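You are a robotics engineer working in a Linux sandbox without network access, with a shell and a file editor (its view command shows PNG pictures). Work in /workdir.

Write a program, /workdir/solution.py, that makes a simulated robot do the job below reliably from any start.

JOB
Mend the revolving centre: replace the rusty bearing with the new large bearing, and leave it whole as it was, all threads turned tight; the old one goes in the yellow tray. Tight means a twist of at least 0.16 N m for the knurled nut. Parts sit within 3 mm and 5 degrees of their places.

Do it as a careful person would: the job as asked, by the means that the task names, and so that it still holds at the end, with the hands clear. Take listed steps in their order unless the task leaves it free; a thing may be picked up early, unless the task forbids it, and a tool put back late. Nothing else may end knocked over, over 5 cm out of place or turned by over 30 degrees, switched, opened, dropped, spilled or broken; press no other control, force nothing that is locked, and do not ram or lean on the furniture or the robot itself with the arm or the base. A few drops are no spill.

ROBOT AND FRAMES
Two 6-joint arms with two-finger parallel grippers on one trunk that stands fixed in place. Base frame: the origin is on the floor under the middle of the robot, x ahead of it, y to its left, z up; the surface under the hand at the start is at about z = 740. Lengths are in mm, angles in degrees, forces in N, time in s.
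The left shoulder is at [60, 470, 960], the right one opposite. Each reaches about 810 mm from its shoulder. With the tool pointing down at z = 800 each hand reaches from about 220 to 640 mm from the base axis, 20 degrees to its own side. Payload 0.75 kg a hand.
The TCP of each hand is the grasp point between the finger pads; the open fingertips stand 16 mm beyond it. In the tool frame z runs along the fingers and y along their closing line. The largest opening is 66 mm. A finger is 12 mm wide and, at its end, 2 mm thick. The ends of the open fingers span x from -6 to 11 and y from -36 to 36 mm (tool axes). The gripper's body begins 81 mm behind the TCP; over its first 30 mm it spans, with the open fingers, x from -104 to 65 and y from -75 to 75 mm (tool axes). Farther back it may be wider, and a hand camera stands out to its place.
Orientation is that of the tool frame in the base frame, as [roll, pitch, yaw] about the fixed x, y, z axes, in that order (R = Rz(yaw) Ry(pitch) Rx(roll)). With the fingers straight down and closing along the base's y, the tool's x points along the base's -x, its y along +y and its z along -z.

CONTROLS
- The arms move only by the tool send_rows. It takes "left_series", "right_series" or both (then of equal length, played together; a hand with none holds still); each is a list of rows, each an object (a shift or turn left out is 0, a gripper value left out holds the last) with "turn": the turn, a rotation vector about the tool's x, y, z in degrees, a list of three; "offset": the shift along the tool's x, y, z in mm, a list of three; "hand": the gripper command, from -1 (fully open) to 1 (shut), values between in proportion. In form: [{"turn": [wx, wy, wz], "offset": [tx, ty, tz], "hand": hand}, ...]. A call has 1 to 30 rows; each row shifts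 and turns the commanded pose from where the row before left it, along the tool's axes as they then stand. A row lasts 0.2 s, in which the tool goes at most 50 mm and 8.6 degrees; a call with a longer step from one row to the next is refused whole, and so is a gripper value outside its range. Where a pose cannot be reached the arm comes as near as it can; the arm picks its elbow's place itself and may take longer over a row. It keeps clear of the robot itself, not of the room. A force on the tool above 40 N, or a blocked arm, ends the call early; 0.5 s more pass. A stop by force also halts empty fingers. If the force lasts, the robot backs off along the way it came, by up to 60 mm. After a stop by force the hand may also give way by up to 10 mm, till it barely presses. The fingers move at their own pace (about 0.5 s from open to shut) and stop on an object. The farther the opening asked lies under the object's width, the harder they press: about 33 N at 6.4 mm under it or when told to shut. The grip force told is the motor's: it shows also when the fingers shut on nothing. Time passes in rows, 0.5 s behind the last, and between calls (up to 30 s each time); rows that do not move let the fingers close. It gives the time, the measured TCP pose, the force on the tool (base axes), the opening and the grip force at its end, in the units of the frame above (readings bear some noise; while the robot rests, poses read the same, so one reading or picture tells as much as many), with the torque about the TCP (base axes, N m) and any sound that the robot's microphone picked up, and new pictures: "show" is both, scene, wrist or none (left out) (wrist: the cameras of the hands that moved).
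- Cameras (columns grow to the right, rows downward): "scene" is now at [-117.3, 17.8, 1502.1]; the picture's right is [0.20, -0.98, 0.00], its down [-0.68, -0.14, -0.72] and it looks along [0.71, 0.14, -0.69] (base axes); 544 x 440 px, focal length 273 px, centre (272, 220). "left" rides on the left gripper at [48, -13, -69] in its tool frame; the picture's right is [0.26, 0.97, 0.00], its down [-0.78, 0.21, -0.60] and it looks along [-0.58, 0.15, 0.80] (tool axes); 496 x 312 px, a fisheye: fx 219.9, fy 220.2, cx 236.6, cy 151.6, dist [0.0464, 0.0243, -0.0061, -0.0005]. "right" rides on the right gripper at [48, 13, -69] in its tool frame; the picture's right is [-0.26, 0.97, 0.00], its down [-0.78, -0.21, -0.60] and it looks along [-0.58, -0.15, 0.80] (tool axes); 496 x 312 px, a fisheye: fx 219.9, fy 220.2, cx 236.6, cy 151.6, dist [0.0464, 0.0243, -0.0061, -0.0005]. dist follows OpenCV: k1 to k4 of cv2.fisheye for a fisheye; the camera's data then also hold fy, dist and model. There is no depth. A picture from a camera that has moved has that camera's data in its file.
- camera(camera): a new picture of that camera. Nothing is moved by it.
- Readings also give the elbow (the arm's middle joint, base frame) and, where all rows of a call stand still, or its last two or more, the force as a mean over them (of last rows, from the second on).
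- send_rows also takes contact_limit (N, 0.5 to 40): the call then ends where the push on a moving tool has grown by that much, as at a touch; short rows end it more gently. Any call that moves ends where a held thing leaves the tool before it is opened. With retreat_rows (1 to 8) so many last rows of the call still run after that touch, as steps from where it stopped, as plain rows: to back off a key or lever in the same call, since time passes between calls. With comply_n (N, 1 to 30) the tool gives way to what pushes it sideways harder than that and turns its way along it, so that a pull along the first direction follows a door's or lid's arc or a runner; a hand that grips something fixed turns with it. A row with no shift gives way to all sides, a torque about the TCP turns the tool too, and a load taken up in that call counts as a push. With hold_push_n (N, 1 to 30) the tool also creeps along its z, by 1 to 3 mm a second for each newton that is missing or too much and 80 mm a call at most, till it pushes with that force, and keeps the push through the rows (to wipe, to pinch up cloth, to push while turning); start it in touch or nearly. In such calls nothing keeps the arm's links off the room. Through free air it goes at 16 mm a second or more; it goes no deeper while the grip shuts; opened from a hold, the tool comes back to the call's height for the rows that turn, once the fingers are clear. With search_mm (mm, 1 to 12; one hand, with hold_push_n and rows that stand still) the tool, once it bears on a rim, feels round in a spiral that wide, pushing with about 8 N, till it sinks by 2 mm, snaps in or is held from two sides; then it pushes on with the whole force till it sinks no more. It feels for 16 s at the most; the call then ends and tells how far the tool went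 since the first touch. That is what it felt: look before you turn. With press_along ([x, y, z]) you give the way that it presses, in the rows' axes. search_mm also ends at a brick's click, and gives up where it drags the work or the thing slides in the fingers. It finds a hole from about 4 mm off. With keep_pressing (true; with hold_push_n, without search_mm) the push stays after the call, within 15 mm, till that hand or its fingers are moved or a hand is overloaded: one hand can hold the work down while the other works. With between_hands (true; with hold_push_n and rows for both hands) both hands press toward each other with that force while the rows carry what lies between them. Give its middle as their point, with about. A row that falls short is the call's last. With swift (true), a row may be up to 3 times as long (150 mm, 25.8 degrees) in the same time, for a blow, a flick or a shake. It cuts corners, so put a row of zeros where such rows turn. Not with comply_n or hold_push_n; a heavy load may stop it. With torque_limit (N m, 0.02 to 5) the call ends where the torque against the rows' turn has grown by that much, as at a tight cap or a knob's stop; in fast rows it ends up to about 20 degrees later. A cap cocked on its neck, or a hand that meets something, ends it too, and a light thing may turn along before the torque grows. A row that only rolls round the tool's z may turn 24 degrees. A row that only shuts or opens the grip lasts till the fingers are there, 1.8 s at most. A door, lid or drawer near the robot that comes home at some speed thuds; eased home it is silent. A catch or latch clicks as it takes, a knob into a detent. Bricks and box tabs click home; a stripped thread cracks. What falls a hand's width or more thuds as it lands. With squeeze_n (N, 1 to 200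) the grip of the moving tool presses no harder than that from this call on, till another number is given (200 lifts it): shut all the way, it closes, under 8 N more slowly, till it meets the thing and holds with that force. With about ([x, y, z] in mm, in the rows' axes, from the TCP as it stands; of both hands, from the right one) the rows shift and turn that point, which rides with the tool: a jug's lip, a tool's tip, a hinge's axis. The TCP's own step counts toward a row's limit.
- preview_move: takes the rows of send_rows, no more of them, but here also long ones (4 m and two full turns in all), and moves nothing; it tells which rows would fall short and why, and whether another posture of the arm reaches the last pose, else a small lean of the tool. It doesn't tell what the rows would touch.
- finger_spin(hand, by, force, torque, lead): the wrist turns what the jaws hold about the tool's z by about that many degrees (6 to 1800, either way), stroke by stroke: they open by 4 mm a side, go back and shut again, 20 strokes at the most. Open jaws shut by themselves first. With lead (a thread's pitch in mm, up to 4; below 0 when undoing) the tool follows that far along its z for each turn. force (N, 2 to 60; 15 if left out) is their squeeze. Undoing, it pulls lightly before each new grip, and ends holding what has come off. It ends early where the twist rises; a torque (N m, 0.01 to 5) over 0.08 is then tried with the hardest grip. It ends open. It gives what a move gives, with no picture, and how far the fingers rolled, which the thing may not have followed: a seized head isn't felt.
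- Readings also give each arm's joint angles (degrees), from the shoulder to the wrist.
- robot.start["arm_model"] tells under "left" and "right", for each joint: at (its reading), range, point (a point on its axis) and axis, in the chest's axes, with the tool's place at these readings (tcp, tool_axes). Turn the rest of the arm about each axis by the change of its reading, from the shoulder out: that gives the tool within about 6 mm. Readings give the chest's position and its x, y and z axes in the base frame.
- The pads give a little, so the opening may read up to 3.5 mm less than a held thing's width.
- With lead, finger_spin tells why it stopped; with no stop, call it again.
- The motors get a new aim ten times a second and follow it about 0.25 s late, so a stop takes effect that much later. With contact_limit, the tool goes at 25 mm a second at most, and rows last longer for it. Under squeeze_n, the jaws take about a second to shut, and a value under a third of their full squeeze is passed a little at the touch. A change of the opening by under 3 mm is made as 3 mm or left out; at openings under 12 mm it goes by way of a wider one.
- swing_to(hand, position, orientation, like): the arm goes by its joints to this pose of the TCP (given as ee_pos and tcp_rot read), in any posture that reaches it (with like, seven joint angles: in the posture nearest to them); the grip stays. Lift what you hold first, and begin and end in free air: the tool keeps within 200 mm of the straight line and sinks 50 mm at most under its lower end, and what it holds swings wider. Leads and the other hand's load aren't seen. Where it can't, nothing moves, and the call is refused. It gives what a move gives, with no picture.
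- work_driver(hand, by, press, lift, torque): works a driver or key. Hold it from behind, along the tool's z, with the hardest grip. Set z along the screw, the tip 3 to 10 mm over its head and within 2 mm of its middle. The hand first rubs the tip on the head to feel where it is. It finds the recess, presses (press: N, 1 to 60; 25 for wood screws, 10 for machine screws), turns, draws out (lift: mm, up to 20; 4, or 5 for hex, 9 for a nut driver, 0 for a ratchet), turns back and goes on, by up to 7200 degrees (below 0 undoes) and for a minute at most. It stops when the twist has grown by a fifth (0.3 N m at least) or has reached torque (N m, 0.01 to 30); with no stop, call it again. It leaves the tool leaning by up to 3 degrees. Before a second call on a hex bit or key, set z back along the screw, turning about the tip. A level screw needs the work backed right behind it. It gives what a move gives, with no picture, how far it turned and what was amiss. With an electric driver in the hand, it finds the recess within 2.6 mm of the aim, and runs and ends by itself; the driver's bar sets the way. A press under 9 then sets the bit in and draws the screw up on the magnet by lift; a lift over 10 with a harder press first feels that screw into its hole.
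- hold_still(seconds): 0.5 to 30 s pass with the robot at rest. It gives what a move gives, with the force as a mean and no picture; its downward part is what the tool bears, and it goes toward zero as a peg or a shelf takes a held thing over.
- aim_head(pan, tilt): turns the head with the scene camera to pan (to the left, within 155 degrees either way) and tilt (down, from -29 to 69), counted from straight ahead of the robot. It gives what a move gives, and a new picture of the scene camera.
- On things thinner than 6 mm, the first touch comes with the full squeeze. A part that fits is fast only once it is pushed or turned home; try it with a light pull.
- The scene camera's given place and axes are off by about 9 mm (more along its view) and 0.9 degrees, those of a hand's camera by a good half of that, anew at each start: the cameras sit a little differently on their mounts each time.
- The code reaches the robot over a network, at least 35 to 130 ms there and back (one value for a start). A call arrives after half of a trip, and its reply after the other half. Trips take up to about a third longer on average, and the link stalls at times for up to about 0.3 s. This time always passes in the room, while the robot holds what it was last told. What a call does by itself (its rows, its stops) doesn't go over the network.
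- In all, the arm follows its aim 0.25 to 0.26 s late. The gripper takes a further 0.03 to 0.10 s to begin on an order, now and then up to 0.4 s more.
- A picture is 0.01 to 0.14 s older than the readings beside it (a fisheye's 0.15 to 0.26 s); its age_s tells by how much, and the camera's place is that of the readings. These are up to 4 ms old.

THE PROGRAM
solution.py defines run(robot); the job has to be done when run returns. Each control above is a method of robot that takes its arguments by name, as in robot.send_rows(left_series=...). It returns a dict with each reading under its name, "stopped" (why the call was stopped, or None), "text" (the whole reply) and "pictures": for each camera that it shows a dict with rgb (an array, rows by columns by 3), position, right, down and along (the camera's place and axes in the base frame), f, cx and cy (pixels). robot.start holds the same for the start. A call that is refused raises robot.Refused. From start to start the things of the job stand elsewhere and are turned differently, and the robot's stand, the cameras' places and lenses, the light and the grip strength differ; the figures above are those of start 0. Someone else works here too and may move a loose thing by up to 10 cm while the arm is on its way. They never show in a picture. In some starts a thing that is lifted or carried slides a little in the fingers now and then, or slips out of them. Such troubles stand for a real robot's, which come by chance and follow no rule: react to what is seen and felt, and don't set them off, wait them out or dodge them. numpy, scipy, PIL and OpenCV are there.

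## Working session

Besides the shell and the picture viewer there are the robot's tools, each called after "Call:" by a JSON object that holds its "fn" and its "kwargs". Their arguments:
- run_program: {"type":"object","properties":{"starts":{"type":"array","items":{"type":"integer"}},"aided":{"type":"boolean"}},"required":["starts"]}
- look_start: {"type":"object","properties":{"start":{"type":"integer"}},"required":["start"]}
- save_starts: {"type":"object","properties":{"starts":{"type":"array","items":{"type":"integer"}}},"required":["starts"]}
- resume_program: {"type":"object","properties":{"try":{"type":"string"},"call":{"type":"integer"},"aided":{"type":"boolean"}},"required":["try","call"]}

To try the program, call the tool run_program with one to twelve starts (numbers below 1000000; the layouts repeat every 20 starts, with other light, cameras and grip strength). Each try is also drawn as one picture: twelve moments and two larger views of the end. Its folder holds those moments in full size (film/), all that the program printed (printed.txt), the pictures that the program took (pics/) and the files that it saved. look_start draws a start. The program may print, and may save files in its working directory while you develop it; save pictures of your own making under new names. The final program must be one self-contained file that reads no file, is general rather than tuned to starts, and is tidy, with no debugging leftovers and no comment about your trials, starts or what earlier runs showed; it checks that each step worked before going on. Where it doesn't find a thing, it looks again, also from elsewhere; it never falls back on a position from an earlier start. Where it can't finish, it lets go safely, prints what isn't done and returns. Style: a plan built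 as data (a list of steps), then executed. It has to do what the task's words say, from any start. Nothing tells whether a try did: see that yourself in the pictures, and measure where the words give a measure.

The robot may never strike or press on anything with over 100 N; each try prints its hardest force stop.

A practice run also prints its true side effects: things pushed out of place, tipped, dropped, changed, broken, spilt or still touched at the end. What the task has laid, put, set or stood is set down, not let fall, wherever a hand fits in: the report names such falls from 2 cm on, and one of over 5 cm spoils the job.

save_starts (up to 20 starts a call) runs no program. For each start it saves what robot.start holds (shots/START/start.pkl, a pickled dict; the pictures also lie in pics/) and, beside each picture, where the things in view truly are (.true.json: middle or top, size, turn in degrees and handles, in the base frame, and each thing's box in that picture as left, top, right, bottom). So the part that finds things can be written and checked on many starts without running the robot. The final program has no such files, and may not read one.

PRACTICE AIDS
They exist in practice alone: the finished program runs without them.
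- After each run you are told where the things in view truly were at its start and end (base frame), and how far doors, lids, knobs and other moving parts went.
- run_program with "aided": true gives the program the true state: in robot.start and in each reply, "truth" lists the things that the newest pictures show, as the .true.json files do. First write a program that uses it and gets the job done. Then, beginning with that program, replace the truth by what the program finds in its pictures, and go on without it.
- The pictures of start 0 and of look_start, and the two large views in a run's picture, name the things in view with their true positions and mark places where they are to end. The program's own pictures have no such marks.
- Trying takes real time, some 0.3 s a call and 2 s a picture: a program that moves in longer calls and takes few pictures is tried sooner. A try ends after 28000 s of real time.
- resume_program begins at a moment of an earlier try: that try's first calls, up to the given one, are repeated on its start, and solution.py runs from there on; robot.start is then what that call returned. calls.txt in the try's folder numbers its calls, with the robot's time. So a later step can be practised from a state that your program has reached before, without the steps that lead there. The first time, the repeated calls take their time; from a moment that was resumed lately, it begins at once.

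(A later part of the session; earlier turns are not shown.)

```bash
cd /workdir && cat dev/bench.py
```

```text
# ---------------------------------------------------------------- colours seen from above

# Colours relative to the table's: log of red over blue, of green over both, and of brightness.
TABLE = (0.0, 0.0, 0.0)
STEEL = (-0.27, -0.05, 0.12)
SHINE = (-0.12, -0.09, 0.18)
BRASS = (0.75, 0.23, 0.03)
BLACK = (-0.26, -0.06, -0.8)
RUST = (0.39, -0.07, -0.52)
DARK_SEAL = (-0.05, -0.07, -0.78)
RED_SEAL = (0.43, -0.31, -0.13)
BLUE_SEAL = (-1.0, -0.09, -0.18)
BLUE_PAINT = (-0.74, -0.02, -0.55)
HOLE = (-0.08, 0.0, -1.12)
WIDE_BRASS_HOLE = (0.45, 0.08, -1.15)
NARROW_BRASS_HOLE = (0.97, 0.25, -1.15)
COLOUR_SPREAD = (0.33, 0.17, 0.55)


class PlanView:
    """A square of a level plane as a picture shows it, in colours relative to the table's."""

    def __init__(self, picture, camera, middle, half, level, cell, screens=()):
        self.cell = cell
        self.grid = np.asarray(middle[:2]) + self.offsets(half)
        points = apply(inverse(camera), np.dstack([self.grid, np.full(self.grid.shape[:2], level)]))
        pixels = picture.project(points)
        self.seen = picture.inside(pixels) & (points[..., 2] > 0)
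        for shape, place in screens:
            back = inverse(place)
            hidden = shape.hides(apply(back, points[::3, ::3].reshape(-1, 3)), back[:3, 3], 2.0)
            hidden = hidden.reshape(points[::3, ::3].shape[:2]).astype(np.uint8)
            self.seen &= cv2.resize(hidden, self.seen.shape, interpolation=cv2.INTER_NEAREST) == 0
        red, green, blue = np.log(np.moveaxis(picture.sample(pixels), -1, 0) + 8)
        self.tone = np.dstack([red - blue, green - (red + blue) / 2, (red + green + blue) / 3])
        table = self.seen & (np.abs(self.tone - [0.3, 0.055, 4.5]) < [0.3, 0.05, 0.7]).all(-1)
        if table.any():
            self.tone -= np.median(self.tone[table], 0)
        self.tone[..., 2] = np.maximum(self.tone[..., 2], -1.2)

    def offsets(self, half):
        steps = self.cell * np.arange(-int(half / self.cell), int(half / self.cell) + 1)
        return np.dstack(np.meshgrid(steps, steps, indexing="ij"))

    def unlike(self, colour):
        off = (((self.tone - colour) / COLOUR_SPREAD) ** 2).sum(-1)
        return np.where(self.seen, off / (1 + off), 0.6).astype(np.float32)

    def wooden(self):
        return self.unlike(TABLE) < 0.3

    def yellow(self):
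        return (self.tone[..., 0] > 0.35) & (self.tone[..., 1] > 0.12)

    def within(self, reach, place):
        return np.linalg.norm(self.grid - place, axis=-1) < reach

    def misfit(self, patches):
        """For each cell, how badly a pattern of (mask, colour) patches fits there, from 0 to 1."""
        return sum(cv2.filter2D(self.unlike(colour), -1, mask / mask.sum(), borderType=cv2.BORDER_REPLICATE)
                   for mask, colour in patches) / len(patches)

    def best(self, misfit):
        index = np.unravel_index(misfit.argmin(), misfit.shape)
        return float(misfit[index]), self.grid[index]

    def rings(self, paint):
        """Misfit of concentric (from, to, colour) rings."""
        off = np.linalg.norm(self.offsets(paint[-1][1]), axis=-1)
        return self.misfit([((off >= low) & (off <= high), colour) for low, high, colour in paint])

    def middle_misfit(self, paint):
        """Misfit of what shows of concentric rings round the middle."""
        off = np.linalg.norm(self.grid - self.grid.mean((0, 1)), axis=-1)
        cells = [self.unlike(colour)[self.seen & (off >= low) & (off <= high)] for low, high, colour in paint]
        return np.r_[0.6, np.concatenate(cells)].mean()

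    def plate(self, angles):
        """Misfit and frame of the blue plate with bare table round it, turned by one of the angles."""
        results = []
        for angle in angles:
            x, y = np.moveaxis(self.offsets(100) @ turn([0, 0, angle])[:2, :2], -1, 0)
            out = np.maximum(np.abs(x) - Plate.HALF[0], np.abs(y) - Plate.HALF[1])
            patches = [(out < 0, BLUE_PAINT), ((out > 0) & (out < 14), TABLE)]
            results.append((*self.best(self.misfit(patches)), angle))
        misfit, place, angle = min(results, key=lambda result: result[0])
        return misfit, level_frame(place, 0, angle)

    def blob(self, mask):
        """The places of the largest connected piece of a mask."""
        count, labels = cv2.connectedComponents((mask & self.seen).astype(np.uint8))
        if count < 2:
            return np.zeros((0, 2))
        return self.grid[labels == 1 + np.bincount(labels.ravel())[1:].argmax()]

    def tray(self):
        """Frame of the yellow tray if all of it shows, else None."""
        places = self.blob(self.yellow())
        if len(places) * self.cell ** 2 < 7000:
            return None
        middle, size, angle = cv2.minAreaRect(places.astype(np.float32))
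        if np.abs(np.sort(size) - np.sort(2 * TRAY_HALF) - 8).max() > 30:
            return None
        return level_frame(middle, 0, angle + 90 * (size[1] > size[0]))

    def leaflet(self):
        """Frame at the middle of the leaflet's foot with x pointing behind it, or None."""
        places = self.blob((self.tone[..., 0] < -0.06) & (self.tone[..., 2] > 0.1))
        if len(places) * self.cell ** 2 < 10000:
            return None
        feet = []
        for angle in range(-44, 45, 2):
            local = places @ turn([0, 0, angle])[:2, :2]
            front = np.sort(local[:, 0])[10]
            along = local[local[:, 0] < front + 16, 1]
            feet.append((len(along), angle, [front, (along.min() + along.max()) / 2, 0]))
        _, angle, foot = max(feet)
        return level_frame(turn([0, 0, angle]) @ foot, 0, angle)


def level_frame(place, height, heading=0.0):
    return pose([place[0], place[1], height], turn([0, 0, heading]))


# ---------------------------------------------------------------- the things of the job

class Part:
    """A ring of the centre.

    seat is the height of its foot on the spindle, entry a height just over its first close fit,
    tips the height of the fingertips over its foot, paint the colours of its top,
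    and crisp the least share of its edges that shows in a picture.
    """

    def __init__(self, name, profile, bore, rings, seat, entry, tips, paint, weight=0.0, crisp=0.45):
        self.name, self.seat, self.entry, self.tips = name, seat, entry, tips
        self.weight, self.crisp = weight, crisp
        self.shape = Turned(profile, bore, rings)
        self.outline = Turned(profile, outlined=False)
        self.radius, self.height = self.shape.radius, self.shape.height
        self.paint = paint + [(self.radius + 3, self.radius + 9, TABLE)]
        self.top = [ring for ring in paint if bore < ring[0] < profile[-1][0]]
        self.patch = [(0, max(7, 0.45 * self.height), self.top[0][2])]
        widest = [height for radius, height in profile if radius == self.radius]
        self.waist = np.mean(widest)
        self.lying = {90.0, 90 - np.degrees(np.arctan2(self.radius - profile[0][0], widest[0])),
                      90 + np.degrees(np.arctan2(self.radius - profile[-1][0], self.height - widest[-1]))}
        self.reversible = profile[0][0] == profile[-1][0]

    def resting(self, tilt):
        """Its frame when it rests over the origin, its axis tilted towards x."""
        axes = turn([0, tilt, 0])
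        centre = -((self.shape.profile - [0, self.height / 2]) @ axes[2, ::2]).min()
        return pose(centre * UP, axes) @ pose(-self.height / 2 * UP)


def bearing(name, radius, height, bore, seal, seat, colours):
    radii = (bore, *seal, radius)
    rings = [(r, height) for r in radii] + [(bore, 0.3), (radius, 0.3)]
    paint = [(0, bore - 1.5, HOLE)] + [(a + 0.4, b - 0.4, c) for a, b, c in zip(radii, radii[1:], colours)]
    return Part(name, [(radius, 0), (radius, height)], bore, rings, seat, 125, 1, paint)


RUSTY = bearing("rusty bearing", 17.5, 10, 8.6, (11.4, 15.1), 68, (RUST, DARK_SEAL, RUST))
LARGE = bearing("large bearing", 17.5, 10, 8.6, (11.4, 15.1), 68, (SHINE, RED_SEAL, SHINE))
SMALL = bearing("small bearing", 16, 9, 7.6, (10.1, 13.9), 92.6, (STEEL, BLUE_SEAL, STEEL))
SPACER = Part("brass spacer", [(11.5, 0), (11.5, 15)], 7.6, [(11.5, 0.3), (11.5, 15), (7.6, 15), (7.6, 0.3)],
              seat=77.8, entry=125, tips=3.5, paint=[(0, 6.5, WIDE_BRASS_HOLE), (8.2, 11, BRASS), (12.5, 14, TABLE)])
CONE = Part("cone head", [(27.1, 0), (27.1, 25.8), (14.3, 48)], 10.5,
            [(27.1, 0), (27.1, 25.8), (14.3, 48), (10.5, 48)], seat=65, entry=107, tips=10,
            paint=[(0, 6, HOLE), (6, 9.5, HOLE), (11, 14, STEEL), (16, 22, TABLE)], weight=4.3, crisp=0.3)
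COLLAR = Part("flanged collar", [(10, 0), (10, 12), (13.5, 12), (13.5, 22)], 7.6,
              [(7.6, 0), (10, 0.3), (13.5, 12), (13.5, 22), (7.6, 22)],
              seat=101.5, entry=125, tips=14, paint=[(0, 6.5, HOLE), (8.2, 10.5, BLACK), (10.5, 13, BLACK)])
NUT = Part("knurled nut", [(13.85, 0), (13.85, 14)], 5.2, [(13.85, 0.5), (13.85, 14), (5.2, 14)],
           seat=123.5, entry=141, tips=2, paint=[(0, 4.2, NARROW_BRASS_HOLE), (5.8, 8, BRASS), (11, 13.2, BRASS)])

BEARINGS = (RUSTY, LARGE, SMALL)

SPINDLE_TOP, THREAD_START = 138.0, 133.0
SPINDLE = Turned([(20, 11), (20, 46), (12, 46), (12, 68), (8.5, 68), (8.5, 92), (7.5, 93), (7.5, 119),
                  (5, 121), (5, SPINDLE_TOP)], outlined=False)
TRAY_HALF, TRAY_FLOOR, TRAY_RIM = np.array([65.0, 50.0]), 4.0, 25.0
TABLE_HEIGHT = 740.0


class Bench:
    """What stands where, in a frame with the base's axes on the table under the spindle.

    stack holds the heights of the parts on the spindle, places the spots of those on the table.
    """

    def __init__(self, picture):
        camera = shifted(picture.frame, -TABLE_HEIGHT * UP)
        misfit, plate = PlanView(picture, camera, (480, 0), 420, 9, 4).plate(range(-90, 90, 10))
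        if misfit > 0.4:
            raise Trouble("the stand is not in sight")
        self.scores = [misfit]  #D
        angles = turn_of(plate[:3, :3])[2] + np.arange(-8, 9, 2)
        plate = PlanView(picture, camera, plate[:2, 3], 120, 9, 2).plate(angles)[1]
        self.frame = pose(plate[:3, 3] + TABLE_HEIGHT * UP)
        self.plate = pose(axes=plate[:3, :3])
        self.trunk = TRUNK_FRONT - self.frame[0, 3]
        self.tray = self.overview(picture, 18, 3).tray()
        if self.tray is None:
            raise Trouble("the tray is not in sight")
        view = self.overview(picture, 0, 4)
        self.leaflet = view.leaflet()
        bare = cv2.medianBlur((view.unlike(TABLE) < 0.5).astype(np.uint8), 3)
        self.grid, self.tone = view.grid, view.tone
        self.room = view.cell * cv2.distanceTransform(np.pad(bare, 1), cv2.DIST_L2, 5)[1:-1, 1:-1]
        self.stack = {part: part.seat for part in (RUSTY, SPACER, SMALL, CONE, COLLAR, NUT)}
        self.places = {}
        redness = cv2.GaussianBlur(view.tone[..., 1], (0, 0), 1.5)
        aside = (cv2.dilate(self.room, np.ones((25, 25))) < 20) | (self.heights(self.grid, 5) > 0)
        self.places[LARGE] = view.best(redness + aside)[1]
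        self.scores += [view.best(redness + aside)[0], view.best(redness + aside + (np.linalg.norm(self.grid - self.places[LARGE], axis=-1) < 40))[0]]  #D

    def overview(self, picture, level, cell):
        return PlanView(picture, inverse(self.frame) @ picture.frame, [420, 0] - self.frame[:2, 3], 480, level, cell)

    def changes(self, picture, lost):
        """Places where a picture from the head differs from the first, those that no other part explains first."""
        view, eye = self.overview(picture, 0, 4), picture.frame[:3, 3] - self.frame[:3, 3]
        change = np.linalg.norm((view.tone - self.tone) / COLOUR_SPREAD, axis=-1) * view.seen
        change = cv2.GaussianBlur(change, (0, 0), 1.5)
        peaks = (change == cv2.dilate(change, np.ones((11, 11)))) & (change > 0.45)
        peaks &= self.heights(self.grid, 0, self.places) < 30
        points = np.c_[self.grid[peaks], np.zeros(peaks.sum())]
        known = [(CONE.outline, height * UP) for height in (65, 95)]
        known += [(part.outline, np.r_[place, 0]) for part, place in self.places.items() if part is not lost]
        explained = np.any([shape.hides(points - spot, eye - spot, 6) for shape, spot in known], 0)
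        say('    changes', *[(p[:2], round(c, 2), e) for p, c, e in zip(points, change[peaks].tolist(), explained.tolist())])  #D
        return points[np.lexsort((-change[peaks], explained)), :2]

    def heights(self, places, margin, skip=()):
        """Height of what stands within margin of each of the places."""
        def local(frame):
            return np.moveaxis((places - frame[:2, 3]) @ frame[:2, :2], -1, 0)

        def box(frame, half):
            x, y = np.abs(local(frame))
            return (x < half[0] + margin) & (y < half[1] + margin)

        off = np.linalg.norm(places, axis=-1) - margin
        bolts = np.linalg.norm(np.moveaxis(np.abs(local(self.plate)), 0, -1) - Plate.BOLT, axis=-1) - margin
        found = [Plate.TOP * box(self.plate, Plate.HALF), 15.0 * (bolts < 7), 68.0 * (off < 20),
                 SPINDLE_TOP * (off < 8), (TRUNK_TOP - TABLE_HEIGHT) * (places[..., 0] < self.trunk + margin)]
        found += [(foot + part.height) * (off < part.radius) for part, foot in self.stack.items()]
        found += [part.height * (np.linalg.norm(places - place, axis=-1) < part.radius + margin)
                  for part, place in self.places.items() if part not in skip]
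        if "tray" not in skip:
            inside = box(self.tray, TRAY_HALF - 6 - 2 * margin)
            found.append(np.where(inside, TRAY_FLOOR, TRAY_RIM) * box(self.tray, TRAY_HALF))
        if self.leaflet is not None:
            behind, along = local(self.leaflet)
            found.append(np.clip(1.8 * (behind + margin + 8), 0, 270) * (np.abs(along) < 225 + margin))
        return np.max(found, 0)

    def clears(self, points, beside, above, skip=()):
        heights = self.heights(points[..., :2], beside, skip)
        return bool(np.all((heights == 0) | (points[..., 2] > heights + above)))

    def block(self, place):
        """Notes that something unknown stands at a place."""
        self.room = np.minimum(self.room, np.linalg.norm(self.grid - place, axis=-1) - 20)

    def free_places(self, part, shoulder, other):
        """Bare spots with room for the part and the fingers.

        Those between stand and shoulder come first, those that the other shoulder's arm may need later.
        """
        places = self.grid[::4, ::4][self.room[::4, ::4] > part.radius + 30]
        places = places[self.heights(places, part.radius + 38, [part]) == 0]
        places = places[np.linalg.norm(places, axis=1) > 125]
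        shared = np.linalg.norm(places - other[:2], axis=1) < 620
        return places[np.argsort(np.linalg.norm(places - 0.2 * shoulder[:2], axis=1) + 120 * shared)]
```

```bash
cd /workdir && sed -n 1,450p dev/job.py
```

```text
# ---------------------------------------------------------------- the job

AXIS = np.zeros(2)
OVER_SPINDLE = 178.0
HELD_SPREAD = spread_of(1.5, 0.4, 2.0, 0.7, 5.0, 0.01)
MOST_LEAN = 50
SWERVES = np.array(sorted(range(-150, 151, 5), key=abs))
STROKE = 240
TIGHT = 0.33
ATTEMPTS = 6

# Ways in which a fallen part may rest: the headings to try, and how loosely they hold.
ON_END = [0], spread_of(3, 3, 0.5, 0.5, 0.5, 0.01)
LYING = range(0, 360, 30), spread_of(0.6, 4, 4, 9, 1, 0.01)
PROPPED = range(0, 360, 60), spread_of(3, 3, 3, 9, 9, 0.01)


def grip_on(part, lean=0.0):
    """The part's frame in the tool's when it is well held."""
    rise = np.sin(np.radians(lean))
    if lean < MOST_LEAN:
        height, pad = max(part.tips + 4, 5 + 7 * rise), [(1.2 if part is NUT else 1.8) + 4 * rise, 0, 12]
    else:
        height, pad = np.clip(part.waist, 9.5 * (lean == MOST_LEAN), part.height - 9 * (lean > 120)), [3.5, 0, 11]
    return pose(pad) @ inverse(pose(height * UP, hand_axes(0, lean)))


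def least_tilt(lean):
    """How a hand with that lean against a part's axis sets it down: standing, on its side or on its head."""
    return 90 * int(np.ceil((lean - MOST_LEAN) / 90))


def laid(part, lean):
    return part.resting(least_tilt(lean))


def span_for(part):
    return min(66.0, 2 * part.radius + 14)


def round_about(count):
    """A small shift off the axis, another one each time."""
    return turn([0, 0, 137 * count])[:2, 0] * (0.9 + 0.2 * count)


class Job:
    def __init__(self, robot):
        self.robot = robot
        self.arms = [Arm(robot, side, pose(TABLE_HEIGHT * UP)) for side in ("left", "right")]
        self.glances = itertools.cycle([(0, 50), (14, 46), (-14, 54), (0, 40)])
        self.swerves = itertools.cycle([0, 20, -20])
        self.worker = self.busy = self.bench = self.lost = None
        self.failed_grips = []

    # seeing

    def view(self, arm, target, distance, swerve=0.0, ahead=15.0):
        """A free pose from which the hand's camera sees a point from about that far, clear of the fingers."""
        way = np.array([-np.sin(np.radians(ahead)), 0, np.cos(np.radians(ahead))])
        for farther in range(0, 200, 15):
            for lean, aside in itertools.product((0, 18, -18), (0, 30, -30)):
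                axes = hand_axes(arm.outward(target) + swerve + aside, lean)
                sight = arm.mount[:3, 3] * [1, 0, 1] + (distance + farther) * way
                goal = arm.lean_in(pose(target - axes @ sight, axes), target)
                if self.bench.clears(apply(goal, self.points(arm)), 18, 22) and arm.at_ease(goal, arm.opening):
                    return goal
        raise Trouble("there is no room for a look")

    def points(self, arm):
        points = hand_points(arm, arm.opening)
        if arm.held:
            rims = np.vstack([circle(radius, height, 8) for radius, height in arm.held.shape.profile])
            return np.vstack([points, apply(arm.hold, rims[:, :3])])
        return points

    def screens(self, arm):
        screens = [arm.finger_screen()]
        if arm.held:
            screens.append((arm.held.outline, inverse(arm.camera_in_tool()) @ arm.hold))
        return screens

    def column(self, arm, but=None):
        """The spindle and the parts on it, as screens."""
        camera = inverse(arm.camera())
        return [(SPINDLE, camera)] + [(part.outline, camera @ pose(foot * UP))
                                      for part, foot in self.bench.stack.items() if part is not but]

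    def overlook(self):
        return Picture(self.robot.camera(camera="scene")["pictures"]["scene"])

    def look(self, arm):
        picture = arm.picture()
        arm.drift()
        shot(arm, picture)  #D
        return picture

    def see_stand(self, arm, picture):
        bodies = [(Plate(), self.bench.plate), (SPINDLE, pose())]
        whole = NUT in self.bench.stack and not arm.calibrated
        bodies += [(part.shape if whole and part in (CONE, NUT) else part.outline, pose(foot * UP))
                   for part, foot in self.bench.stack.items()]
        return arm.learn(lambda state: inverse(arm.camera(state)), picture, bodies, self.screens(arm), 0.45).good

    def see_held(self, arm, picture):
        """Measures how the part sits in the fingers, and returns whether it is still held well."""
        part, camera = arm.held, inverse(arm.camera_in_tool())
        fit = Fit(picture, [(part.shape, pose())], [arm.finger_screen()] + self.column(arm))
        found = fit.solve(camera @ arm.hold, HELD_SPREAD, 4)
        if found.share < 0.55:
            found = max(found, fit.solve(camera @ arm.hold, 9 * HELD_SPREAD, 8), key=lambda other: other.share)
        FITS.append((fit, found))  #D
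        say('    held %.2f' % found.share, found.step, 'truth', truth(arm.held, self.bench), 'est', (arm.camera() @ found.frame)[:3, 3], 'hold', (inverse(camera) @ found.frame)[:3, 3] - grip_on(part, arm.lean)[:3, 3])  #D
        if found.share < 0.38:
            return False
        arm.hold[:3, 3] = (inverse(camera) @ found.frame)[:3, 3]
        aside, _, out = arm.hold[:3, 3] - grip_on(part, arm.lean)[:3, 3]
        return np.hypot(*found.step[3:5]) < 6 and -4 < aside < 4.5 and -5 < out < 4

    def see_on_spindle(self, arm, picture, part):
        """The height at which the part sits on the spindle, or None if it is not seen there."""
        camera, screens = inverse(arm.camera()), self.screens(arm) + self.column(arm, part)
        fit = Fit(picture, [(part.shape, pose())], screens)
        found = max((fit.solve(camera @ pose(height * UP), spread_of(0.7, 0.7, 2, 1, 1, 0.01))
                     for height in np.arange(part.seat, SPINDLE_TOP + 2, 4)),
                    key=lambda found: found.share * (found.weight > 15))
        foot = (arm.camera() @ found.frame)[:3, 3]
        view = PlanView(picture, arm.camera(), foot, 90, foot[2] + part.height, 1.0, screens[:2])
        FITS.append((fit, found))  #D
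        say('    on spindle', part.name, '%.2f %.2f' % (found.share, view.middle_misfit(part.top)), foot, truth(part, self.bench))  #D
        return foot[2] if found.share > 0.45 and view.middle_misfit(part.top) < 0.55 else None

    def calibrate(self, arm):
        """Learns the arm's errors from views of the stand and of its own fingers."""
        seen = 0
        for swerve, distance, opening in ((0, 290, 66), (45, 225, 45), (-30, 225, 56), (20, 330, 66), (-50, 260, 45)):
            arm.open_to(opening)
            self.travel(arm, self.view(arm, 50 * UP, distance, swerve, 22))
            picture = self.look(arm)
            arm.learn(lambda state: inverse(arm.camera_in_tool(state)), picture,
                      [(Fingers(arm.opening), pose())], (), 0.5)
            seen += self.see_stand(arm, picture)
            if seen == 3:
                break
        else:
            raise Trouble("the stand could not be measured")
        say('  calibrated', arm.side, arm.state)  #D
        arm.calibrated = True
        if arm is self.worker:
            self.bench.plate = level_frame(AXIS, 0, arm.unturn_stand()) @ self.bench.plate
            self.bench.trunk = arm.base[0, 3] + TRUNK_FRONT

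    def misfits(self, arm, picture, part, middle, half):
        """A plan view round a place, and how unlike the part standing on the table each of its cells is."""
        view = PlanView(picture, arm.camera(), middle, half, part.height, 1.0, self.screens(arm))
        return view, view.rings(part.paint) + (self.bench.heights(view.grid, 0, self.bench.places) > 0)

    def doubt(self, arm, picture, part, misfit, place):
        """How doubtful it is that the part stands at about that place, and its foot there."""
        if misfit > 0.45:
            return 1.0, None
        fit = Fit(picture, [(part.shape, pose())], self.screens(arm))
        rise = 0.4 if arm is self.worker else 2.5
        found = fit.solve(inverse(arm.camera()) @ level_frame(place, 0), spread_of(2, 2, rise, 0.4, 0.4, 0.01), 3)
        FITS.append((fit, found))  #D
        say('    scan', part.name, '%.2f %.2f' % (misfit, found.share), (arm.camera() @ found.frame)[:3, 3], truth(part, self.bench))  #D
        return misfit - 0.3 * found.share if found.share > part.crisp else 1.0, (arm.camera() @ found.frame)[:3, 3]

    def scan(self, arm, picture):
        """Notes where the loose parts in a picture stand now, and returns their feet."""
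        sightings, seen = [], {}
        for part, last in self.bench.places.items():
            view, misfit = self.misfits(arm, picture, part, last, 135)
            near = view.within(25, last)
            for cells, most in ((misfit + ~near, 0.23), (misfit + near, 0.14)):
                doubt, foot = self.doubt(arm, picture, part, *view.best(cells))
                if doubt < most:
                    sightings.append((doubt, part, foot))
        eye = arm.camera()[:3, 3]
        for _, part, foot in sorted(sightings, key=lambda sighting: sighting[0]):
            top = foot + part.height * UP
            if part not in seen and not any(other.outline.hides(np.array([top - spot]), eye - spot, 2)[0]
                                            for other, spot in seen.items()):
                seen[part] = foot
        self.bench.places.update({part: foot[:2] for part, foot in seen.items()})
        return seen

    def blob(self, arm, picture, part, place):
        """Where near a place the part seems to lie anyhow, or None."""
        view = PlanView(picture, arm.camera(), place, 100, 0.8 * part.height, 1.0, self.screens(arm))
        misfit = np.minimum(view.rings(part.paint), view.rings(part.patch) + 0.1)
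        misfit, place = view.best(misfit + ~view.within(35, place) + (self.bench.heights(view.grid, 0, [part]) > 15))
        say('    blob', part.name, '%.2f' % misfit, place)  #D
        return place if misfit < 0.5 else None

    def see_anyhow(self, arm, picture, part, place, foot):
        """The frame of a part that may have fallen anyhow at a place, or None.

        foot is where the part seems to stand on the table, if it does.
        """
        camera, centre = inverse(arm.camera()), pose(part.height / 2 * UP)
        fit = Fit(picture, [(part.shape, inverse(centre))], self.screens(arm) + self.column(arm))
        standing, least = None, part.crisp + 0.03
        if foot is not None:
            standing = pose(foot)
            least = max(least, fit.refine(camera @ standing @ centre, 0.01 * np.eye(6), np.zeros(6), [2])[3] + 0.07)
        if least > 0.8:
            return standing
        ground = self.bench.heights(place, 0, [part])
        crowded = self.bench.heights(place, part.radius + 4, [part]) > 0
        rests = [(0, ON_END)] + [(180, ON_END)] * (not part.reversible) + [(tilt, LYING) for tilt in part.lying]
        if crowded:
            rests, least = rests + [(20, PROPPED), (45, PROPPED)], max(least, part.crisp + 0.17)
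        found = max((fit.solve(camera @ level_frame(place, ground, heading) @ part.resting(tilt) @ centre, spread, 3)
                     for tilt, (headings, spread) in rests for heading in headings),
                    key=lambda found: found.share * (found.weight > 20))
        frame = arm.camera() @ found.frame @ inverse(centre)
        FITS.append((fit, found))  #D
        say('    anyhow', part.name, '%.2f least %.2f' % (found.share, least), (frame @ centre)[:3, 3] - centre[:3, 3], 't%.0f' % tilt_of(frame), truth(part, self.bench))  #D
        if found.share < least or (foot is not None and tilt_of(frame) < 10 and frame[2, 3] < 6):
            return standing
        return frame

    def see_again(self, arm, part, frame):
        """The part's frame as it is measured from just over it."""
        picture, camera = self.look(arm), inverse(arm.camera())
        fit = Fit(picture, [(part.shape, pose())], self.screens(arm) + self.column(arm))
        spread = spread_of(2, 2, 0.4 + tilt_of(frame) / 5 + (180 - tilt_of(arm.where)) / 20, 1, 1, 0.01)
        found = fit.solve(camera @ frame, np.minimum(spread, 9), 3)
        FITS.append((fit, found))  #D
        say('    again', part.name, '%.2f' % found.share, found.step, (arm.camera() @ found.frame @ pose(part.height / 2 * UP))[:3, 3] - part.height / 2 * UP, truth(part, self.bench))  #D
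        if found.share < 0.8 * part.crisp:
            raise Trouble(f"the {part.name} is no longer where it was")
        return pose((arm.camera() @ found.frame)[:3, 3], frame[:3, :3])

    def inspect(self, arm, part, place, fallen):
        """Looks at a place from close by, and returns the part's frame if it stands there, or lies fallen."""
        for near in (15, 20, 40):
            self.travel(arm, self.view(arm, np.r_[place, part.height], 140, next(self.swerves)))
            picture = self.look(arm)
            foot = self.scan(arm, picture).get(part)
            spot = foot[:2] if foot is not None else self.blob(arm, picture, part, place) if fallen else None
            if spot is None:
                break
            if np.linalg.norm(spot - place) < near + 10 * (foot is not None):
                return self.see_anyhow(arm, picture, part, spot, foot)
            place = spot
        return None

    def suspects(self, part, last):
        """Places where a lost part may lie: where the head sees something new, then where it cannot see."""
        self.withdraw()
        hidden = [turn([0, 0, angle])[:2, 0] * off for off in (70, 130) for angle in (0, 45, -45)]
        places = np.array([*self.bench.changes(self.overlook(), part)[:10], last, *hidden])
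        return places[self.bench.heights(places, 0, self.bench.places) < 30]

    def search(self, arm, part):
        """The part's frame: looks where it was last seen, then wherever else it may be."""
        last = self.bench.places[part]
        frame = self.inspect(self.use(arm), part, last, False)
        for place in self.suspects(part, last) if frame is None else ():
            say('    search', part.name, place, truth(part, self.bench))  #D
            self.bench.places[part] = place
            nearest = min(self.arms, key=lambda other: other.distance(place) - 150 * (other is arm))
            frame = self.inspect(self.use(nearest), part, place, True)
            if frame is not None:
                break
        if frame is None:
            self.bench.places[part] = last
            raise Trouble(f"the {part.name} is not to be found")
        self.bench.places[part] = apply(frame, part.height / 2 * UP)[:2]
        return frame

    def find(self, arm, part):
        """The foot of a part on the table, which is stood up there first if it has fallen awkwardly."""
        for _ in range(5):
            frame = self.search(arm, part)
            if tilt_of(frame) < 6 and frame[2, 3] < 5:
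                return frame[:3, 3]
            self.pick_up_fallen(part, frame)
            self.park()
        raise Trouble(f"the {part.name} does not stand up")

    def strays(self, arm, place, level, ground):
        """Looks at the place for the held part from low down, and returns the cells that are not bare ground."""
        radius = arm.held.radius
        self.travel(arm, self.view(arm, np.r_[place, level], 120 + 2.5 * radius, ahead=6))
        picture = self.look(arm)
        self.scan(arm, picture)
        view = PlanView(picture, arm.camera(), place, 140, level, 2.0, self.screens(arm))
        near = view.within(radius + 20, place) & (cv2.erode(view.seen.astype(np.uint8), np.ones((9, 9))) > 0)
        say('    strays', (near & ~ground(view)).sum(), near.sum())  #D
        return view.grid[near & ~ground(view)]

    def find_tray(self, arm):
        """Notes where the tray is now, and returns the picture that shows it."""
        for swerve, distance in ((0, 330), (40, 400), (-40, 400)):
            self.travel(arm, self.view(arm, self.bench.tray[:3, 3], distance, swerve, 10))
            picture = self.look(arm)
            tray = PlanView(picture, arm.camera(), self.bench.tray[:2, 3], 200, 20, 2, self.screens(arm)).tray()
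            say('  tray', None if tray is None else tray[:2, 3], self.bench.tray[:2, 3])  #D
            if tray is not None:
                self.bench.tray = tray
                return picture
        raise Trouble("the tray is not to be found")

    # moving about

    def rest(self, arm):
        side = 1 if arm.side == "left" else -1
        goal = inverse(arm.stand) @ pose([310, 430 * side, 1040], hand_axes(0))
        if arm is self.busy:
            self.travel(arm, goal)
        else:
            arm.swing(goal)

    def use(self, arm):
        """Lets the other arm withdraw, and makes this one ready."""
        if self.busy not in (None, arm):
            self.rest(self.busy)
        self.busy = arm
        if not arm.calibrated:
            self.calibrate(arm)
        return arm

    def travel(self, arm, goal):
        """Up, across over whatever stands between, and down to the goal."""
        points, start = self.points(arm), arm.where
        far = np.linalg.norm(goal[:2, 3] - start[:2, 3]) > 40
        for level in range(55 if far else 0, 300, 6):
            first, last = (arm.lean_in(shifted(end, max(0, level - apply(end, points)[:, 2].min()) * UP))
                           for end in (start, goal))
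            if self.bench.clears(np.array([apply(frame, points) for frame in arm.arc(first, last, 12)]), 14, 22):
                break
        else:
            raise Trouble("there is no clear way")
        if not arm.aim_known:
            self.go(arm, arm.line(start, first, 10))
            arm.swing(first)
            start = first
        up, down = (arm.line(a, b, pace) if np.linalg.norm(gap(a, b)[:3]) > 2 else []
                    for a, b, pace in ((start, first, 14), (last, goal, 15)))
        self.go(arm, up + arm.arc(first, last, 25) + down)

    def go(self, arm, poses, **options):
        stopped = not arm.follow(poses, **options)
        self.check_grip(arm)
        if stopped:
            raise Trouble(f"the arm was stopped: {arm.reply['stopped']}")

    def go_to(self, arm, goal, pace, **options):
        self.go(arm, arm.line(arm.where, goal, pace), **options)

    # holding

    def grips(self, arm, part):
        return -5 < arm.opening - 2 * part.radius < 2.5

    def check_grip(self, arm):
        part = arm.held
        if part and not self.grips(arm, part):
            say('    GRIP', part.name, arm.opening, self.foot(arm))  #D
            self.bench.places[part] = self.foot(arm)[:2]
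            self.lost, arm.held = part, None
            raise Trouble(f"the {part.name} has left the fingers")

    def grasp(self, arm, part, frame, lean=0):
        arm.shut()
        if not self.grips(arm, part):
            say('    MISS', part.name, arm.opening, truth(part, self.bench))  #D
            raise Trouble(f"the fingers missed the {part.name}")
        arm.held, arm.hold, arm.lean = part, inverse(arm.where) @ frame, lean
        arm.hold[1, 3] = 0.0
        self.bench.places.pop(part, None)
        self.bench.stack.pop(part, None)

    def release(self, arm):
        part, foot = arm.held, self.foot(arm)
        if self.on_spindle(arm):
            self.bench.stack[part] = max(foot[2], part.seat)
        else:
            self.bench.places[part] = apply(arm.where @ arm.hold, part.height / 2 * UP)[:2]
        arm.held = None
        arm.ease()
        arm.open_to(span_for(part))

    def foot(self, arm):
        return apply(arm.where, arm.hold[:3, 3])

    def on_spindle(self, arm):
        foot = self.foot(arm)
        return np.linalg.norm(foot[:2]) < 15 and foot[2] < SPINDLE_TOP + 3

    def holding(self, arm, place, height, heading):
        """The tool's pose that puts the held part's foot there."""
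        return level_frame(place, height, heading) @ laid(arm.held, arm.lean) @ inverse(arm.hold)

    # choosing arms and spots; a carrier is an arm with the lean of its hand

    @property
    def upright(self):
        return self.worker, 0

    def choose_worker(self):
        """Makes the arm that is nearer to the spindle the working one."""
        self.arms.sort(key=lambda arm: arm.distance(AXIS))
        self.worker = self.arms[0]
        self.use(self.worker)

    def fits(self, arm, part, goal, margin, skip=()):
        """Whether the hand, open round the part, clears the table and all else at a pose that is easy to reach."""
        hand = hand_points(arm, span_for(part))
        points = apply(goal, hand)
        fresh = all(np.abs(gap(goal, failed)).max() > 15 for failed in self.failed_grips)
        return (fresh and np.all(points[:, 2] > np.where(hand[:, 2] < -30, 14, -1))
                and self.bench.clears(points, margin, margin / 2, (part, *skip)) and arm.at_ease(goal, span_for(part)))

    def heading_for(self, carrier, part, place, skip=(), least=6):
        """A heading with which the carrier takes or leaves the part at that place, or None.

        A part that is not left standing has to lie so that it can be turned further up from there.
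        """
        arm, lean = carrier
        onward = least_tilt(lean) + MOST_LEAN - 90 if lean > MOST_LEAN else lean
        hands = [laid(part, lean) @ inverse(grip_on(part, each)) for each in {lean, onward}]
        goals = {heading: [level_frame(place, 0, heading) @ hand for hand in hands]
                 for heading in arm.outward(place) + SWERVES}
        headings = [heading for heading in goals if all(arm.reaches(goal, least / 3) for goal in goals[heading])]
        for margin, heading in itertools.product(range(15, least - 1, -3), headings):
            if all(self.fits(arm, part, goal, margin, skip) for goal in goals[heading]):
                return heading
        return None

    def carriers(self, part, place, skip=()):
        """The carriers that serve for the part at that place, the handiest first."""
        ways = [(self.upright, 6)] + [((arm, lean), least) for least, most in ((12, 33), (6, 45))
                                      for lean in range(0, most + 1, 3) for arm in self.arms]
        return (carrier for carrier, least in ways if self.heading_for(carrier, part, place, skip, least) is not None)

    def hinders(self, part, place):
        """Whether the part, standing there, would be in the way of taking up another."""
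        places = self.bench.places
        others = {other: spot for other, spot in places.items() if other is not part}
        near = [other for other, spot in others.items() if np.linalg.norm(spot - place) < 190]
        handiest = []
        for self.bench.places in (others, {**others, part: place}):
            handiest.append([next(self.carriers(other, others[other]), None) for other in near])
        self.bench.places = places
        return handiest[0] != handiest[1]
```

```bash
cd /workdir && sed -n 450,890p dev/job.py
```

```text
        return handiest[0] != handiest[1]

    def spot_for(self, part, *carriers):
        """A free spot that suits the carriers, and the upright working hand if the part is to be fitted, or None."""
        kept = part is not RUSTY
        carriers += (self.upright,) * kept
        for place in self.bench.free_places(part, *(arm.shoulder for arm in self.arms)):
            if (all(260 < arm.distance(place) < 565 + 3 * lean for arm, lean in carriers)
                    and all(self.heading_for(carrier, part, place, (), 15) is not None for carrier in carriers)
                    and not (kept and self.hinders(part, place))):
                return place
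        return None

    # on the table

    def pick(self, carrier, part, frame):
        """Brings the open hand over the part, checks where it is, takes it and lifts it."""
        arm, lean = carrier
        hand = inverse(grip_on(part, lean))
        self.use(arm).open_to(span_for(part))
        self.travel(arm, shifted(frame @ hand, (part.height + 8) * UP))
        frame = self.see_again(arm, part, frame)
        self.failed_grips.append(frame @ hand)
        self.go_to(arm, shifted(frame @ hand, 7 * UP), 6)
        arm.settle(frame @ hand, 1.0, 1.0)
        self.grasp(arm, part, frame, lean)
        self.failed_grips.clear()
        say('  picked', part.name, arm.side, 'lean', lean, 'op', arm.opening, arm.hold[:3, 3])  #D
        self.go_to(arm, shifted(frame @ hand, 25 * UP), 6)

    def pick_up_fallen(self, part, frame):
        """Takes a part that rests anyhow, with a lean of the hand that lets it be turned up as far as may be."""
        frames = [frame] + [frame @ part.resting(180)] * part.reversible
        frames = [each @ level_frame(AXIS, 0, np.degrees(np.arctan2(each[2, 1], each[2, 0])) + spin)
                  for each in frames for spin in range(0, 360, 10)]
        frames.sort(key=lambda each: abs(each[2, 1]))
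        for leans in (range(0, 51, 10), (90, 80, 100, 70, 110, 60, 120, 140, 130), (180, 165, 150)):
            for margin, lean, arm in itertools.product((10, 5, 1.5), leans, self.arms):
                hand = inverse(grip_on(part, lean))
                each = next((each for each in frames
                             if arm.reaches(each @ hand, 2) and self.fits(arm, part, each @ hand, margin)), None)
                if each is not None and self.spot_for(part, (arm, lean)) is not None:
                    return self.pick((arm, lean), part, each)
        raise Trouble(f"no hand gets at the fallen {part.name}")

    def take(self, part, suits):
        """Picks the part up with the handiest carrier that suits, and returns that carrier, or None."""
        def suitable():
            return filter(suits, self.carriers(part, self.bench.places[part]))

        looked = []
        for _ in self.arms:
            arm = next((arm for arm, _ in suitable() if arm not in looked), None if looked else self.busy)
            if arm is None:
                break
            foot = self.find(arm, part)
            looked.append(arm)
            carrier = next((carrier for carrier in suitable() if carrier[0] is arm), None)
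            if carrier:
                self.pick(carrier, part, level_frame(foot, foot[2], self.heading_for(carrier, part, foot[:2])))
                return carrier
        return None

    def fetch(self, part):
        """Takes a part from the table, upright in the working hand, if need be by way of a better spot."""
        for _ in range(3):
            carrier = self.take(part, lambda way: way == self.upright or self.spot_for(part, way) is not None)
            if carrier == self.upright:
                return
            if carrier:
                self.park()
        raise Trouble(f"no hand gets at the {part.name}")

    def set_down(self, arm, place, level, heading):
        part = arm.held
        self.travel(arm, self.holding(arm, place, level + 20, heading))
        self.see_held(arm, self.look(arm))
        for depth in (4, 8):
            self.go_to(arm, self.holding(arm, place, level - depth, heading), 3)
            height = self.foot(arm)[2] - level - laid(part, arm.lean)[2, 3]
            if height > 3 - depth and not 2 < height < 6:
                break
        say('  down', part.name, self.foot(arm), level, depth, arm.force.round(0))  #D
        if height > 6:
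            self.bench.block(place)
            raise Trouble(f"something is in the way of the {part.name}")
        self.release(arm)
        self.go_to(arm, shifted(arm.where, (part.height + 10) * UP), 7)

    def park(self, *onward):
        """Stands the held part on a free spot, from which the onward carriers can take it."""
        arm = self.busy
        part, carrier = arm.held, (arm, arm.lean)
        for attempt in range(5):
            place = self.spot_for(part, carrier, *onward)
            if place is None:
                break
            strays = self.strays(arm, place, 0, PlanView.wooden)
            if len(strays) > 12 and attempt < 3:
                self.bench.block(strays.mean(0))
                continue
            heading = self.heading_for(carrier, part, place)
            if heading is not None and self.bench.heights(place, part.radius + 25) == 0:
                return self.set_down(arm, place, 0, heading)
        raise Trouble(f"there is no free spot for the {part.name}")

    def tray_heading(self, carrier, part):
        return self.heading_for(carrier, part, self.bench.tray[:2, 3], ["tray"])

    def lay_in_tray(self, arm, heading):
        part = arm.held
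        self.set_down(arm, self.bench.tray[:2, 3], TRAY_FLOOR, heading)
        place = self.bench.places[part]
        picture = self.find_tray(arm)
        view = PlanView(picture, arm.camera(), place, 200, TRAY_FLOOR + part.height, 1.0, self.screens(arm))
        inside = np.abs((view.grid - self.bench.tray[:2, 3]) @ self.bench.tray[:2, :2]) < TRAY_HALF - 15
        misfit, _ = view.best(view.rings(part.top) + ~inside.all(-1))
        say('  in tray %.2f' % misfit, _, truth(part, self.bench))  #D
        if misfit > 0.55:
            raise Trouble(f"the {part.name} is not seen in the tray")
        del self.bench.places[part]

    # on the spindle

    def at_axis(self, height, swerve=0.0, place=AXIS):
        """The working hand's pose that puts the held part on the spindle's axis."""
        return self.holding(self.worker, place, height, self.worker.outward(AXIS) + swerve)

    def check_spindle(self, part, swerve=0.0):
        """Looks down the spindle, notes how high the part sits on it, and returns whether it is seen there."""
        arm = self.use(self.worker)
        self.travel(arm, pose(OVER_SPINDLE * UP, hand_axes(arm.outward(AXIS) + swerve)))
        picture = self.look(arm)
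        if not self.see_stand(arm, picture):
            arm.calibrated = False
            raise Trouble("the stand is not where it was")
        height = self.see_on_spindle(arm, picture, part)
        if height is not None:
            self.bench.stack[part] = part.seat if height < part.seat + 2.5 else height
            self.bench.places.pop(part, None)
        return height is not None

    def straddle(self, part, swerve=0.0):
        """Brings the open fingers round a part on the spindle, and returns the part's frame."""
        arm = self.use(self.worker)
        arm.open_to(span_for(part))
        self.check_spindle(part, swerve)
        frame = level_frame(AXIS, self.bench.stack[part], arm.outward(AXIS) + swerve)
        goal = frame @ inverse(grip_on(part))
        self.go_to(arm, shifted(goal, 6 * UP), 8)
        arm.settle(goal)
        return frame

    def twist(self, start, end, place=AXIS):
        """Slides the held part from one height to another while turning it to and fro."""
        arm = self.worker
        arm.follow([self.at_axis(start + (end - start) * row / 12, 20 * (abs((row - 3) % 12 - 6) - 3), place)
                    for row in range(1, 13)], swift=True)
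        say('    twist %.1f->%.1f' % (start, end), np.round(place, 1), self.foot(arm), arm.force.round(0), arm.opening)  #D
        self.check_grip(arm)
        return self.foot(arm)[2]

    def work_up(self):
        """Twists the held part up and off the spindle."""
        arm = self.worker
        aim = height = self.foot(arm)[2]
        for _ in range(20):
            if height > arm.held.entry - 1:
                return self.go_to(arm, self.at_axis(SPINDLE_TOP + 15), 4)
            start, aim = aim, height + 14
            height = self.twist(start, aim)
        raise Trouble(f"the {arm.held.name} is stuck on the spindle")

    def line_up(self):
        """Brings the held part onto the spindle's axis, just over its first close fit."""
        arm = self.worker
        part = arm.held
        self.travel(arm, self.at_axis(SPINDLE_TOP + 18))
        picture = self.look(arm)
        if not self.see_held(arm, picture):
            raise Trouble(f"the {part.name} has shifted in the fingers")
        self.see_stand(arm, picture)
        arm.settle(self.at_axis(SPINDLE_TOP + 4), 1.0, 3.0)
        if part.entry < SPINDLE_TOP:
            self.go_to(arm, self.at_axis(part.entry), 3, shake=1.0)
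        arm.settle(self.at_axis(part.entry), 0.6, 2.0)

    def work_down(self, press):
        """Twists the held part down the spindle, feeling round where it meets a shoulder.

        With press it is twisted onto its seat, else it is only lowered the last bit.
        """
        arm = self.worker
        part = arm.held
        lowest = part.seat + (-9 if press else 7)
        aim = height = self.foot(arm)[2]
        stalls = 0
        while height > part.seat + (14 if not press else 2 if stalls else -0.3):
            guided = height < part.entry - 9
            if stalls == (3 if guided and part not in BEARINGS else 9):
                raise Trouble(f"the {part.name} does not go down")
            start, aim = aim, max(height - (10 if guided else 6) - min(stalls, 3), lowest)
            before, height = height, self.twist(start, aim, AXIS if guided or stalls < 2 else round_about(stalls))
            stalls = stalls + 1 if before - height < 0.7 else 0
        if not press:
            self.go_to(arm, self.at_axis(part.seat + 2), 2)
            say('    sunk', self.foot(arm), arm.force.round(0), arm.opening)  #D

    # the nut

    def grip_nut(self, swerve):
        """Rolls the open hand to one side, takes the nut there, and returns the height of its foot."""
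        arm = self.worker
        for _ in range(3):
            if arm.held:
                self.release(arm)
            frame = level_frame(AXIS, self.bench.stack[NUT], arm.outward(AXIS) + swerve)
            goal = frame @ inverse(grip_on(NUT))
            arm.roll((arm.posture(goal)[5] - arm.aim[5]) * arm.roll_sign)
            off = apply(goal, arm.pivot) - apply(arm.where, arm.pivot)
            if np.hypot(*off[:2]) > 1.5 or abs(off[2]) > 1.8:
                arm.settle(goal)
            self.grasp(arm, NUT, frame)
            if self.see_held(arm, self.look(arm)):
                return self.foot(arm)[2]
        raise Trouble("the nut sits badly in the fingers")

    def turn_nut(self, angle, pace=24.0, **options):
        """Turns the held nut clockwise, and returns whether the turn was stopped."""
        arm = self.worker
        stopped = arm.roll(angle, pace, **options)["stopped"]
        say('    turn %.0f' % angle, self.foot(arm), arm.opening, arm.force.round(0), 'M', arm.moment[2], 'j6 %.1f' % arm.joints[5], bool(stopped))  #D
        self.check_grip(arm)
        return bool(stopped)

    def nut_lifts(self):
        """Pulls a little harder each time, till the held nut follows or is felt to be fast."""
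        arm = self.worker
        start = arm.where
        for rise in (4, 7, 10, 13):
            self.go_to(arm, shifted(start, rise * UP), 3)
            say('    pull', self.foot(arm), arm.force.round(0))  #D
            if self.foot(arm)[2] > THREAD_START + 2.5:
                return True
            if arm.force[2] < -7:
                break
        return False

    def unscrew(self):
        arm = self.worker
        self.straddle(NUT, -STROKE / 2)
        for _ in range(18):
            height = self.grip_nut(-STROKE / 2)
            self.turn_nut(-STROKE)
            if height > THREAD_START - 2.5 and self.nut_lifts():
                return self.go_to(arm, shifted(arm.where, (SPINDLE_TOP + 15 - self.foot(arm)[2]) * UP), 4)
        raise Trouble("the nut does not come off")

    def start_nut(self):
        """Lowers the held nut over the spindle's end onto the start of the thread."""
        arm = self.worker
        for attempt in range(8):
            place = round_about(attempt) if attempt else AXIS
            if attempt:
                arm.settle(self.at_axis(NUT.entry, place=place), 0.6, 2.0)
            self.go_to(arm, self.at_axis(THREAD_START - 3, place=place), 1.2, shake=1.0)
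            say('    start', self.foot(arm), arm.force.round(0), arm.opening)  #D
            if self.foot(arm)[2] < THREAD_START + 2.5:
                return
        raise Trouble("the nut does not go onto the spindle")

    def tighten(self):
        """Turns the nut on in small steps, and returns whether it has become tight within this stroke."""
        arm = self.worker
        while arm.joints[5] * arm.roll_sign < STROKE / 2 + 30:
            self.turn_nut(5, 5)
            if abs(arm.moment[2]) > TIGHT:
                return True
        return False

    def screw_down(self):
        arm = self.worker
        for _ in range(18):
            height = self.grip_nut(STROKE / 2)
            self.go_to(arm, shifted(arm.where, -(4 if height > THREAD_START - 2 else 1) * UP), 2)
            if self.turn_nut(STROKE, 24 if height > NUT.seat + 2.5 else 8, torque_limit=0.15) and self.tighten():
                return
        raise Trouble("the nut does not get tight")

    # steps

    def survey(self):
        for arm in self.arms:
            self.rest(arm)
        pan, tilt = next(self.glances)
        self.robot.aim_head(pan=pan, tilt=tilt)
        self.bench = Bench(self.overlook())
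        for arm in self.arms:
            arm.expect(self.bench.frame)
        self.choose_worker()
        if self.arms[1].distance(AXIS) < self.worker.distance(AXIS) + 30:
            self.use(self.arms[1])
            self.choose_worker()

    def take_off(self, part):
        if part is NUT:
            return self.unscrew()
        self.grasp(self.worker, part, self.straddle(part))
        say('  grasp', part.name, self.worker.opening, self.worker.hold[:3, 3])  #D
        self.work_up()

    def remove(self, part):
        if part in self.bench.stack:
            self.take_off(part)
            self.park()

    def discard(self, part):
        if part in self.bench.stack:
            arm, _ = next(self.carriers(part, self.bench.tray[:2, 3], ["tray"]), self.upright)
            self.find_tray(self.use(arm))
            self.take_off(part)
        for _ in range(4):
            if not self.busy.held and not self.take(part, lambda way: self.tray_heading(way, part) is not None):
                self.fetch(part)
            arm = self.busy
            carrier = arm, arm.lean
            if (self.tray_heading(carrier, part) is not None
                    and len(self.strays(arm, self.bench.tray[:2, 3], TRAY_FLOOR, PlanView.yellow)) > 40):
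                self.find_tray(arm)
            heading = self.tray_heading(carrier, part)
            if heading is not None:
                return self.lay_in_tray(arm, heading)
            onward = (way for way in self.carriers(part, self.bench.tray[:2, 3], ["tray"])
                      if self.spot_for(part, carrier, way) is not None)
            self.park(next(onward, carrier))
        raise Trouble("the tray is out of reach")

    def mount(self, part):
        arm, stack = self.worker, self.bench.stack
        if part not in stack:
            self.fetch(part)
            self.line_up()
            self.work_down(press=part in BEARINGS)
            self.release(arm)
        if self.check_spindle(part) and stack[part] == part.seat:
            return
        self.grasp(arm, part, self.straddle(part))
        self.work_down(press=True)
        self.release(arm)
        self.check_spindle(part)
        if stack[part] > part.seat + 4:
            raise Trouble(f"the {part.name} is not home")

    def fasten(self):
        if NUT in self.bench.stack:
            self.straddle(NUT, STROKE / 2)
        else:
            self.fetch(NUT)
            self.line_up()
            self.start_nut()
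        self.screw_down()
        self.release(self.worker)
        self.check_spindle(NUT)
        if self.bench.stack[NUT] > NUT.seat + 2.5:
            raise Trouble("the nut is not home")

    def withdraw(self):
        if self.busy:
            self.rest(self.busy)

    def recover(self):
        """Empties the hand safely, and finds out where a lost part has got to."""
        arm = self.busy
        if arm is None:
            return
        self.check_grip(arm)
        if arm.held and self.on_spindle(arm):
            if self.foot(arm)[2] < (THREAD_START + 2.5 if arm.held is NUT else arm.held.entry - 12):
                self.release(arm)
            else:
                self.work_up()
        if arm.held:
            return self.park()
        arm.ease()
        arm.open_to(arm.span)
        part, self.lost = self.lost, None
        if part and not (np.linalg.norm(self.bench.places[part]) < 40 and self.check_spindle(part)):
            self.find(self.busy, part)


PLAN = [
    ("find the centre, the new bearing and the tray", Job.survey),
    ("unscrew the knurled nut", Job.remove, NUT),
    ("take off the flanged collar", Job.remove, COLLAR),
    ("take off the cone head", Job.remove, CONE),
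    ("take off the small bearing", Job.remove, SMALL),
    ("take off the brass spacer", Job.remove, SPACER),
    ("put the rusty bearing in the tray", Job.discard, RUSTY),
    ("fit the new large bearing", Job.mount, LARGE),
    ("put back the brass spacer", Job.mount, SPACER),
    ("put back the small bearing", Job.mount, SMALL),
    ("put back the cone head", Job.mount, CONE),
    ("put back the flanged collar", Job.mount, COLLAR),
    ("screw the knurled nut tight", Job.fasten),
]


def worked(job, action, *things):
    try:
        action(job, *things)
        return True
    except (Trouble, job.robot.Refused) as trouble:
        print(f"{action.__name__}: {trouble}")
        say('TROUBLE', action.__name__, trouble)  #D
        return False


def carry_out(job, action, *things):
    for _ in range(ATTEMPTS):
        if worked(job, action, *things):
            return True
        any(worked(job, Job.recover) for _ in range(3))
    return False


def run(robot):
    job = Job(robot)
    for number, (title, *step) in enumerate(PLAN):
        if checkpoint(job, number, title): continue  #D
        if not carry_out(job, *step):
            print("not done:", "; ".join(title for title, *_ in PLAN[number:]))
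            break
    carry_out(job, Job.withdraw)
    say('END t%.0f' % robot.clock)  #D
```

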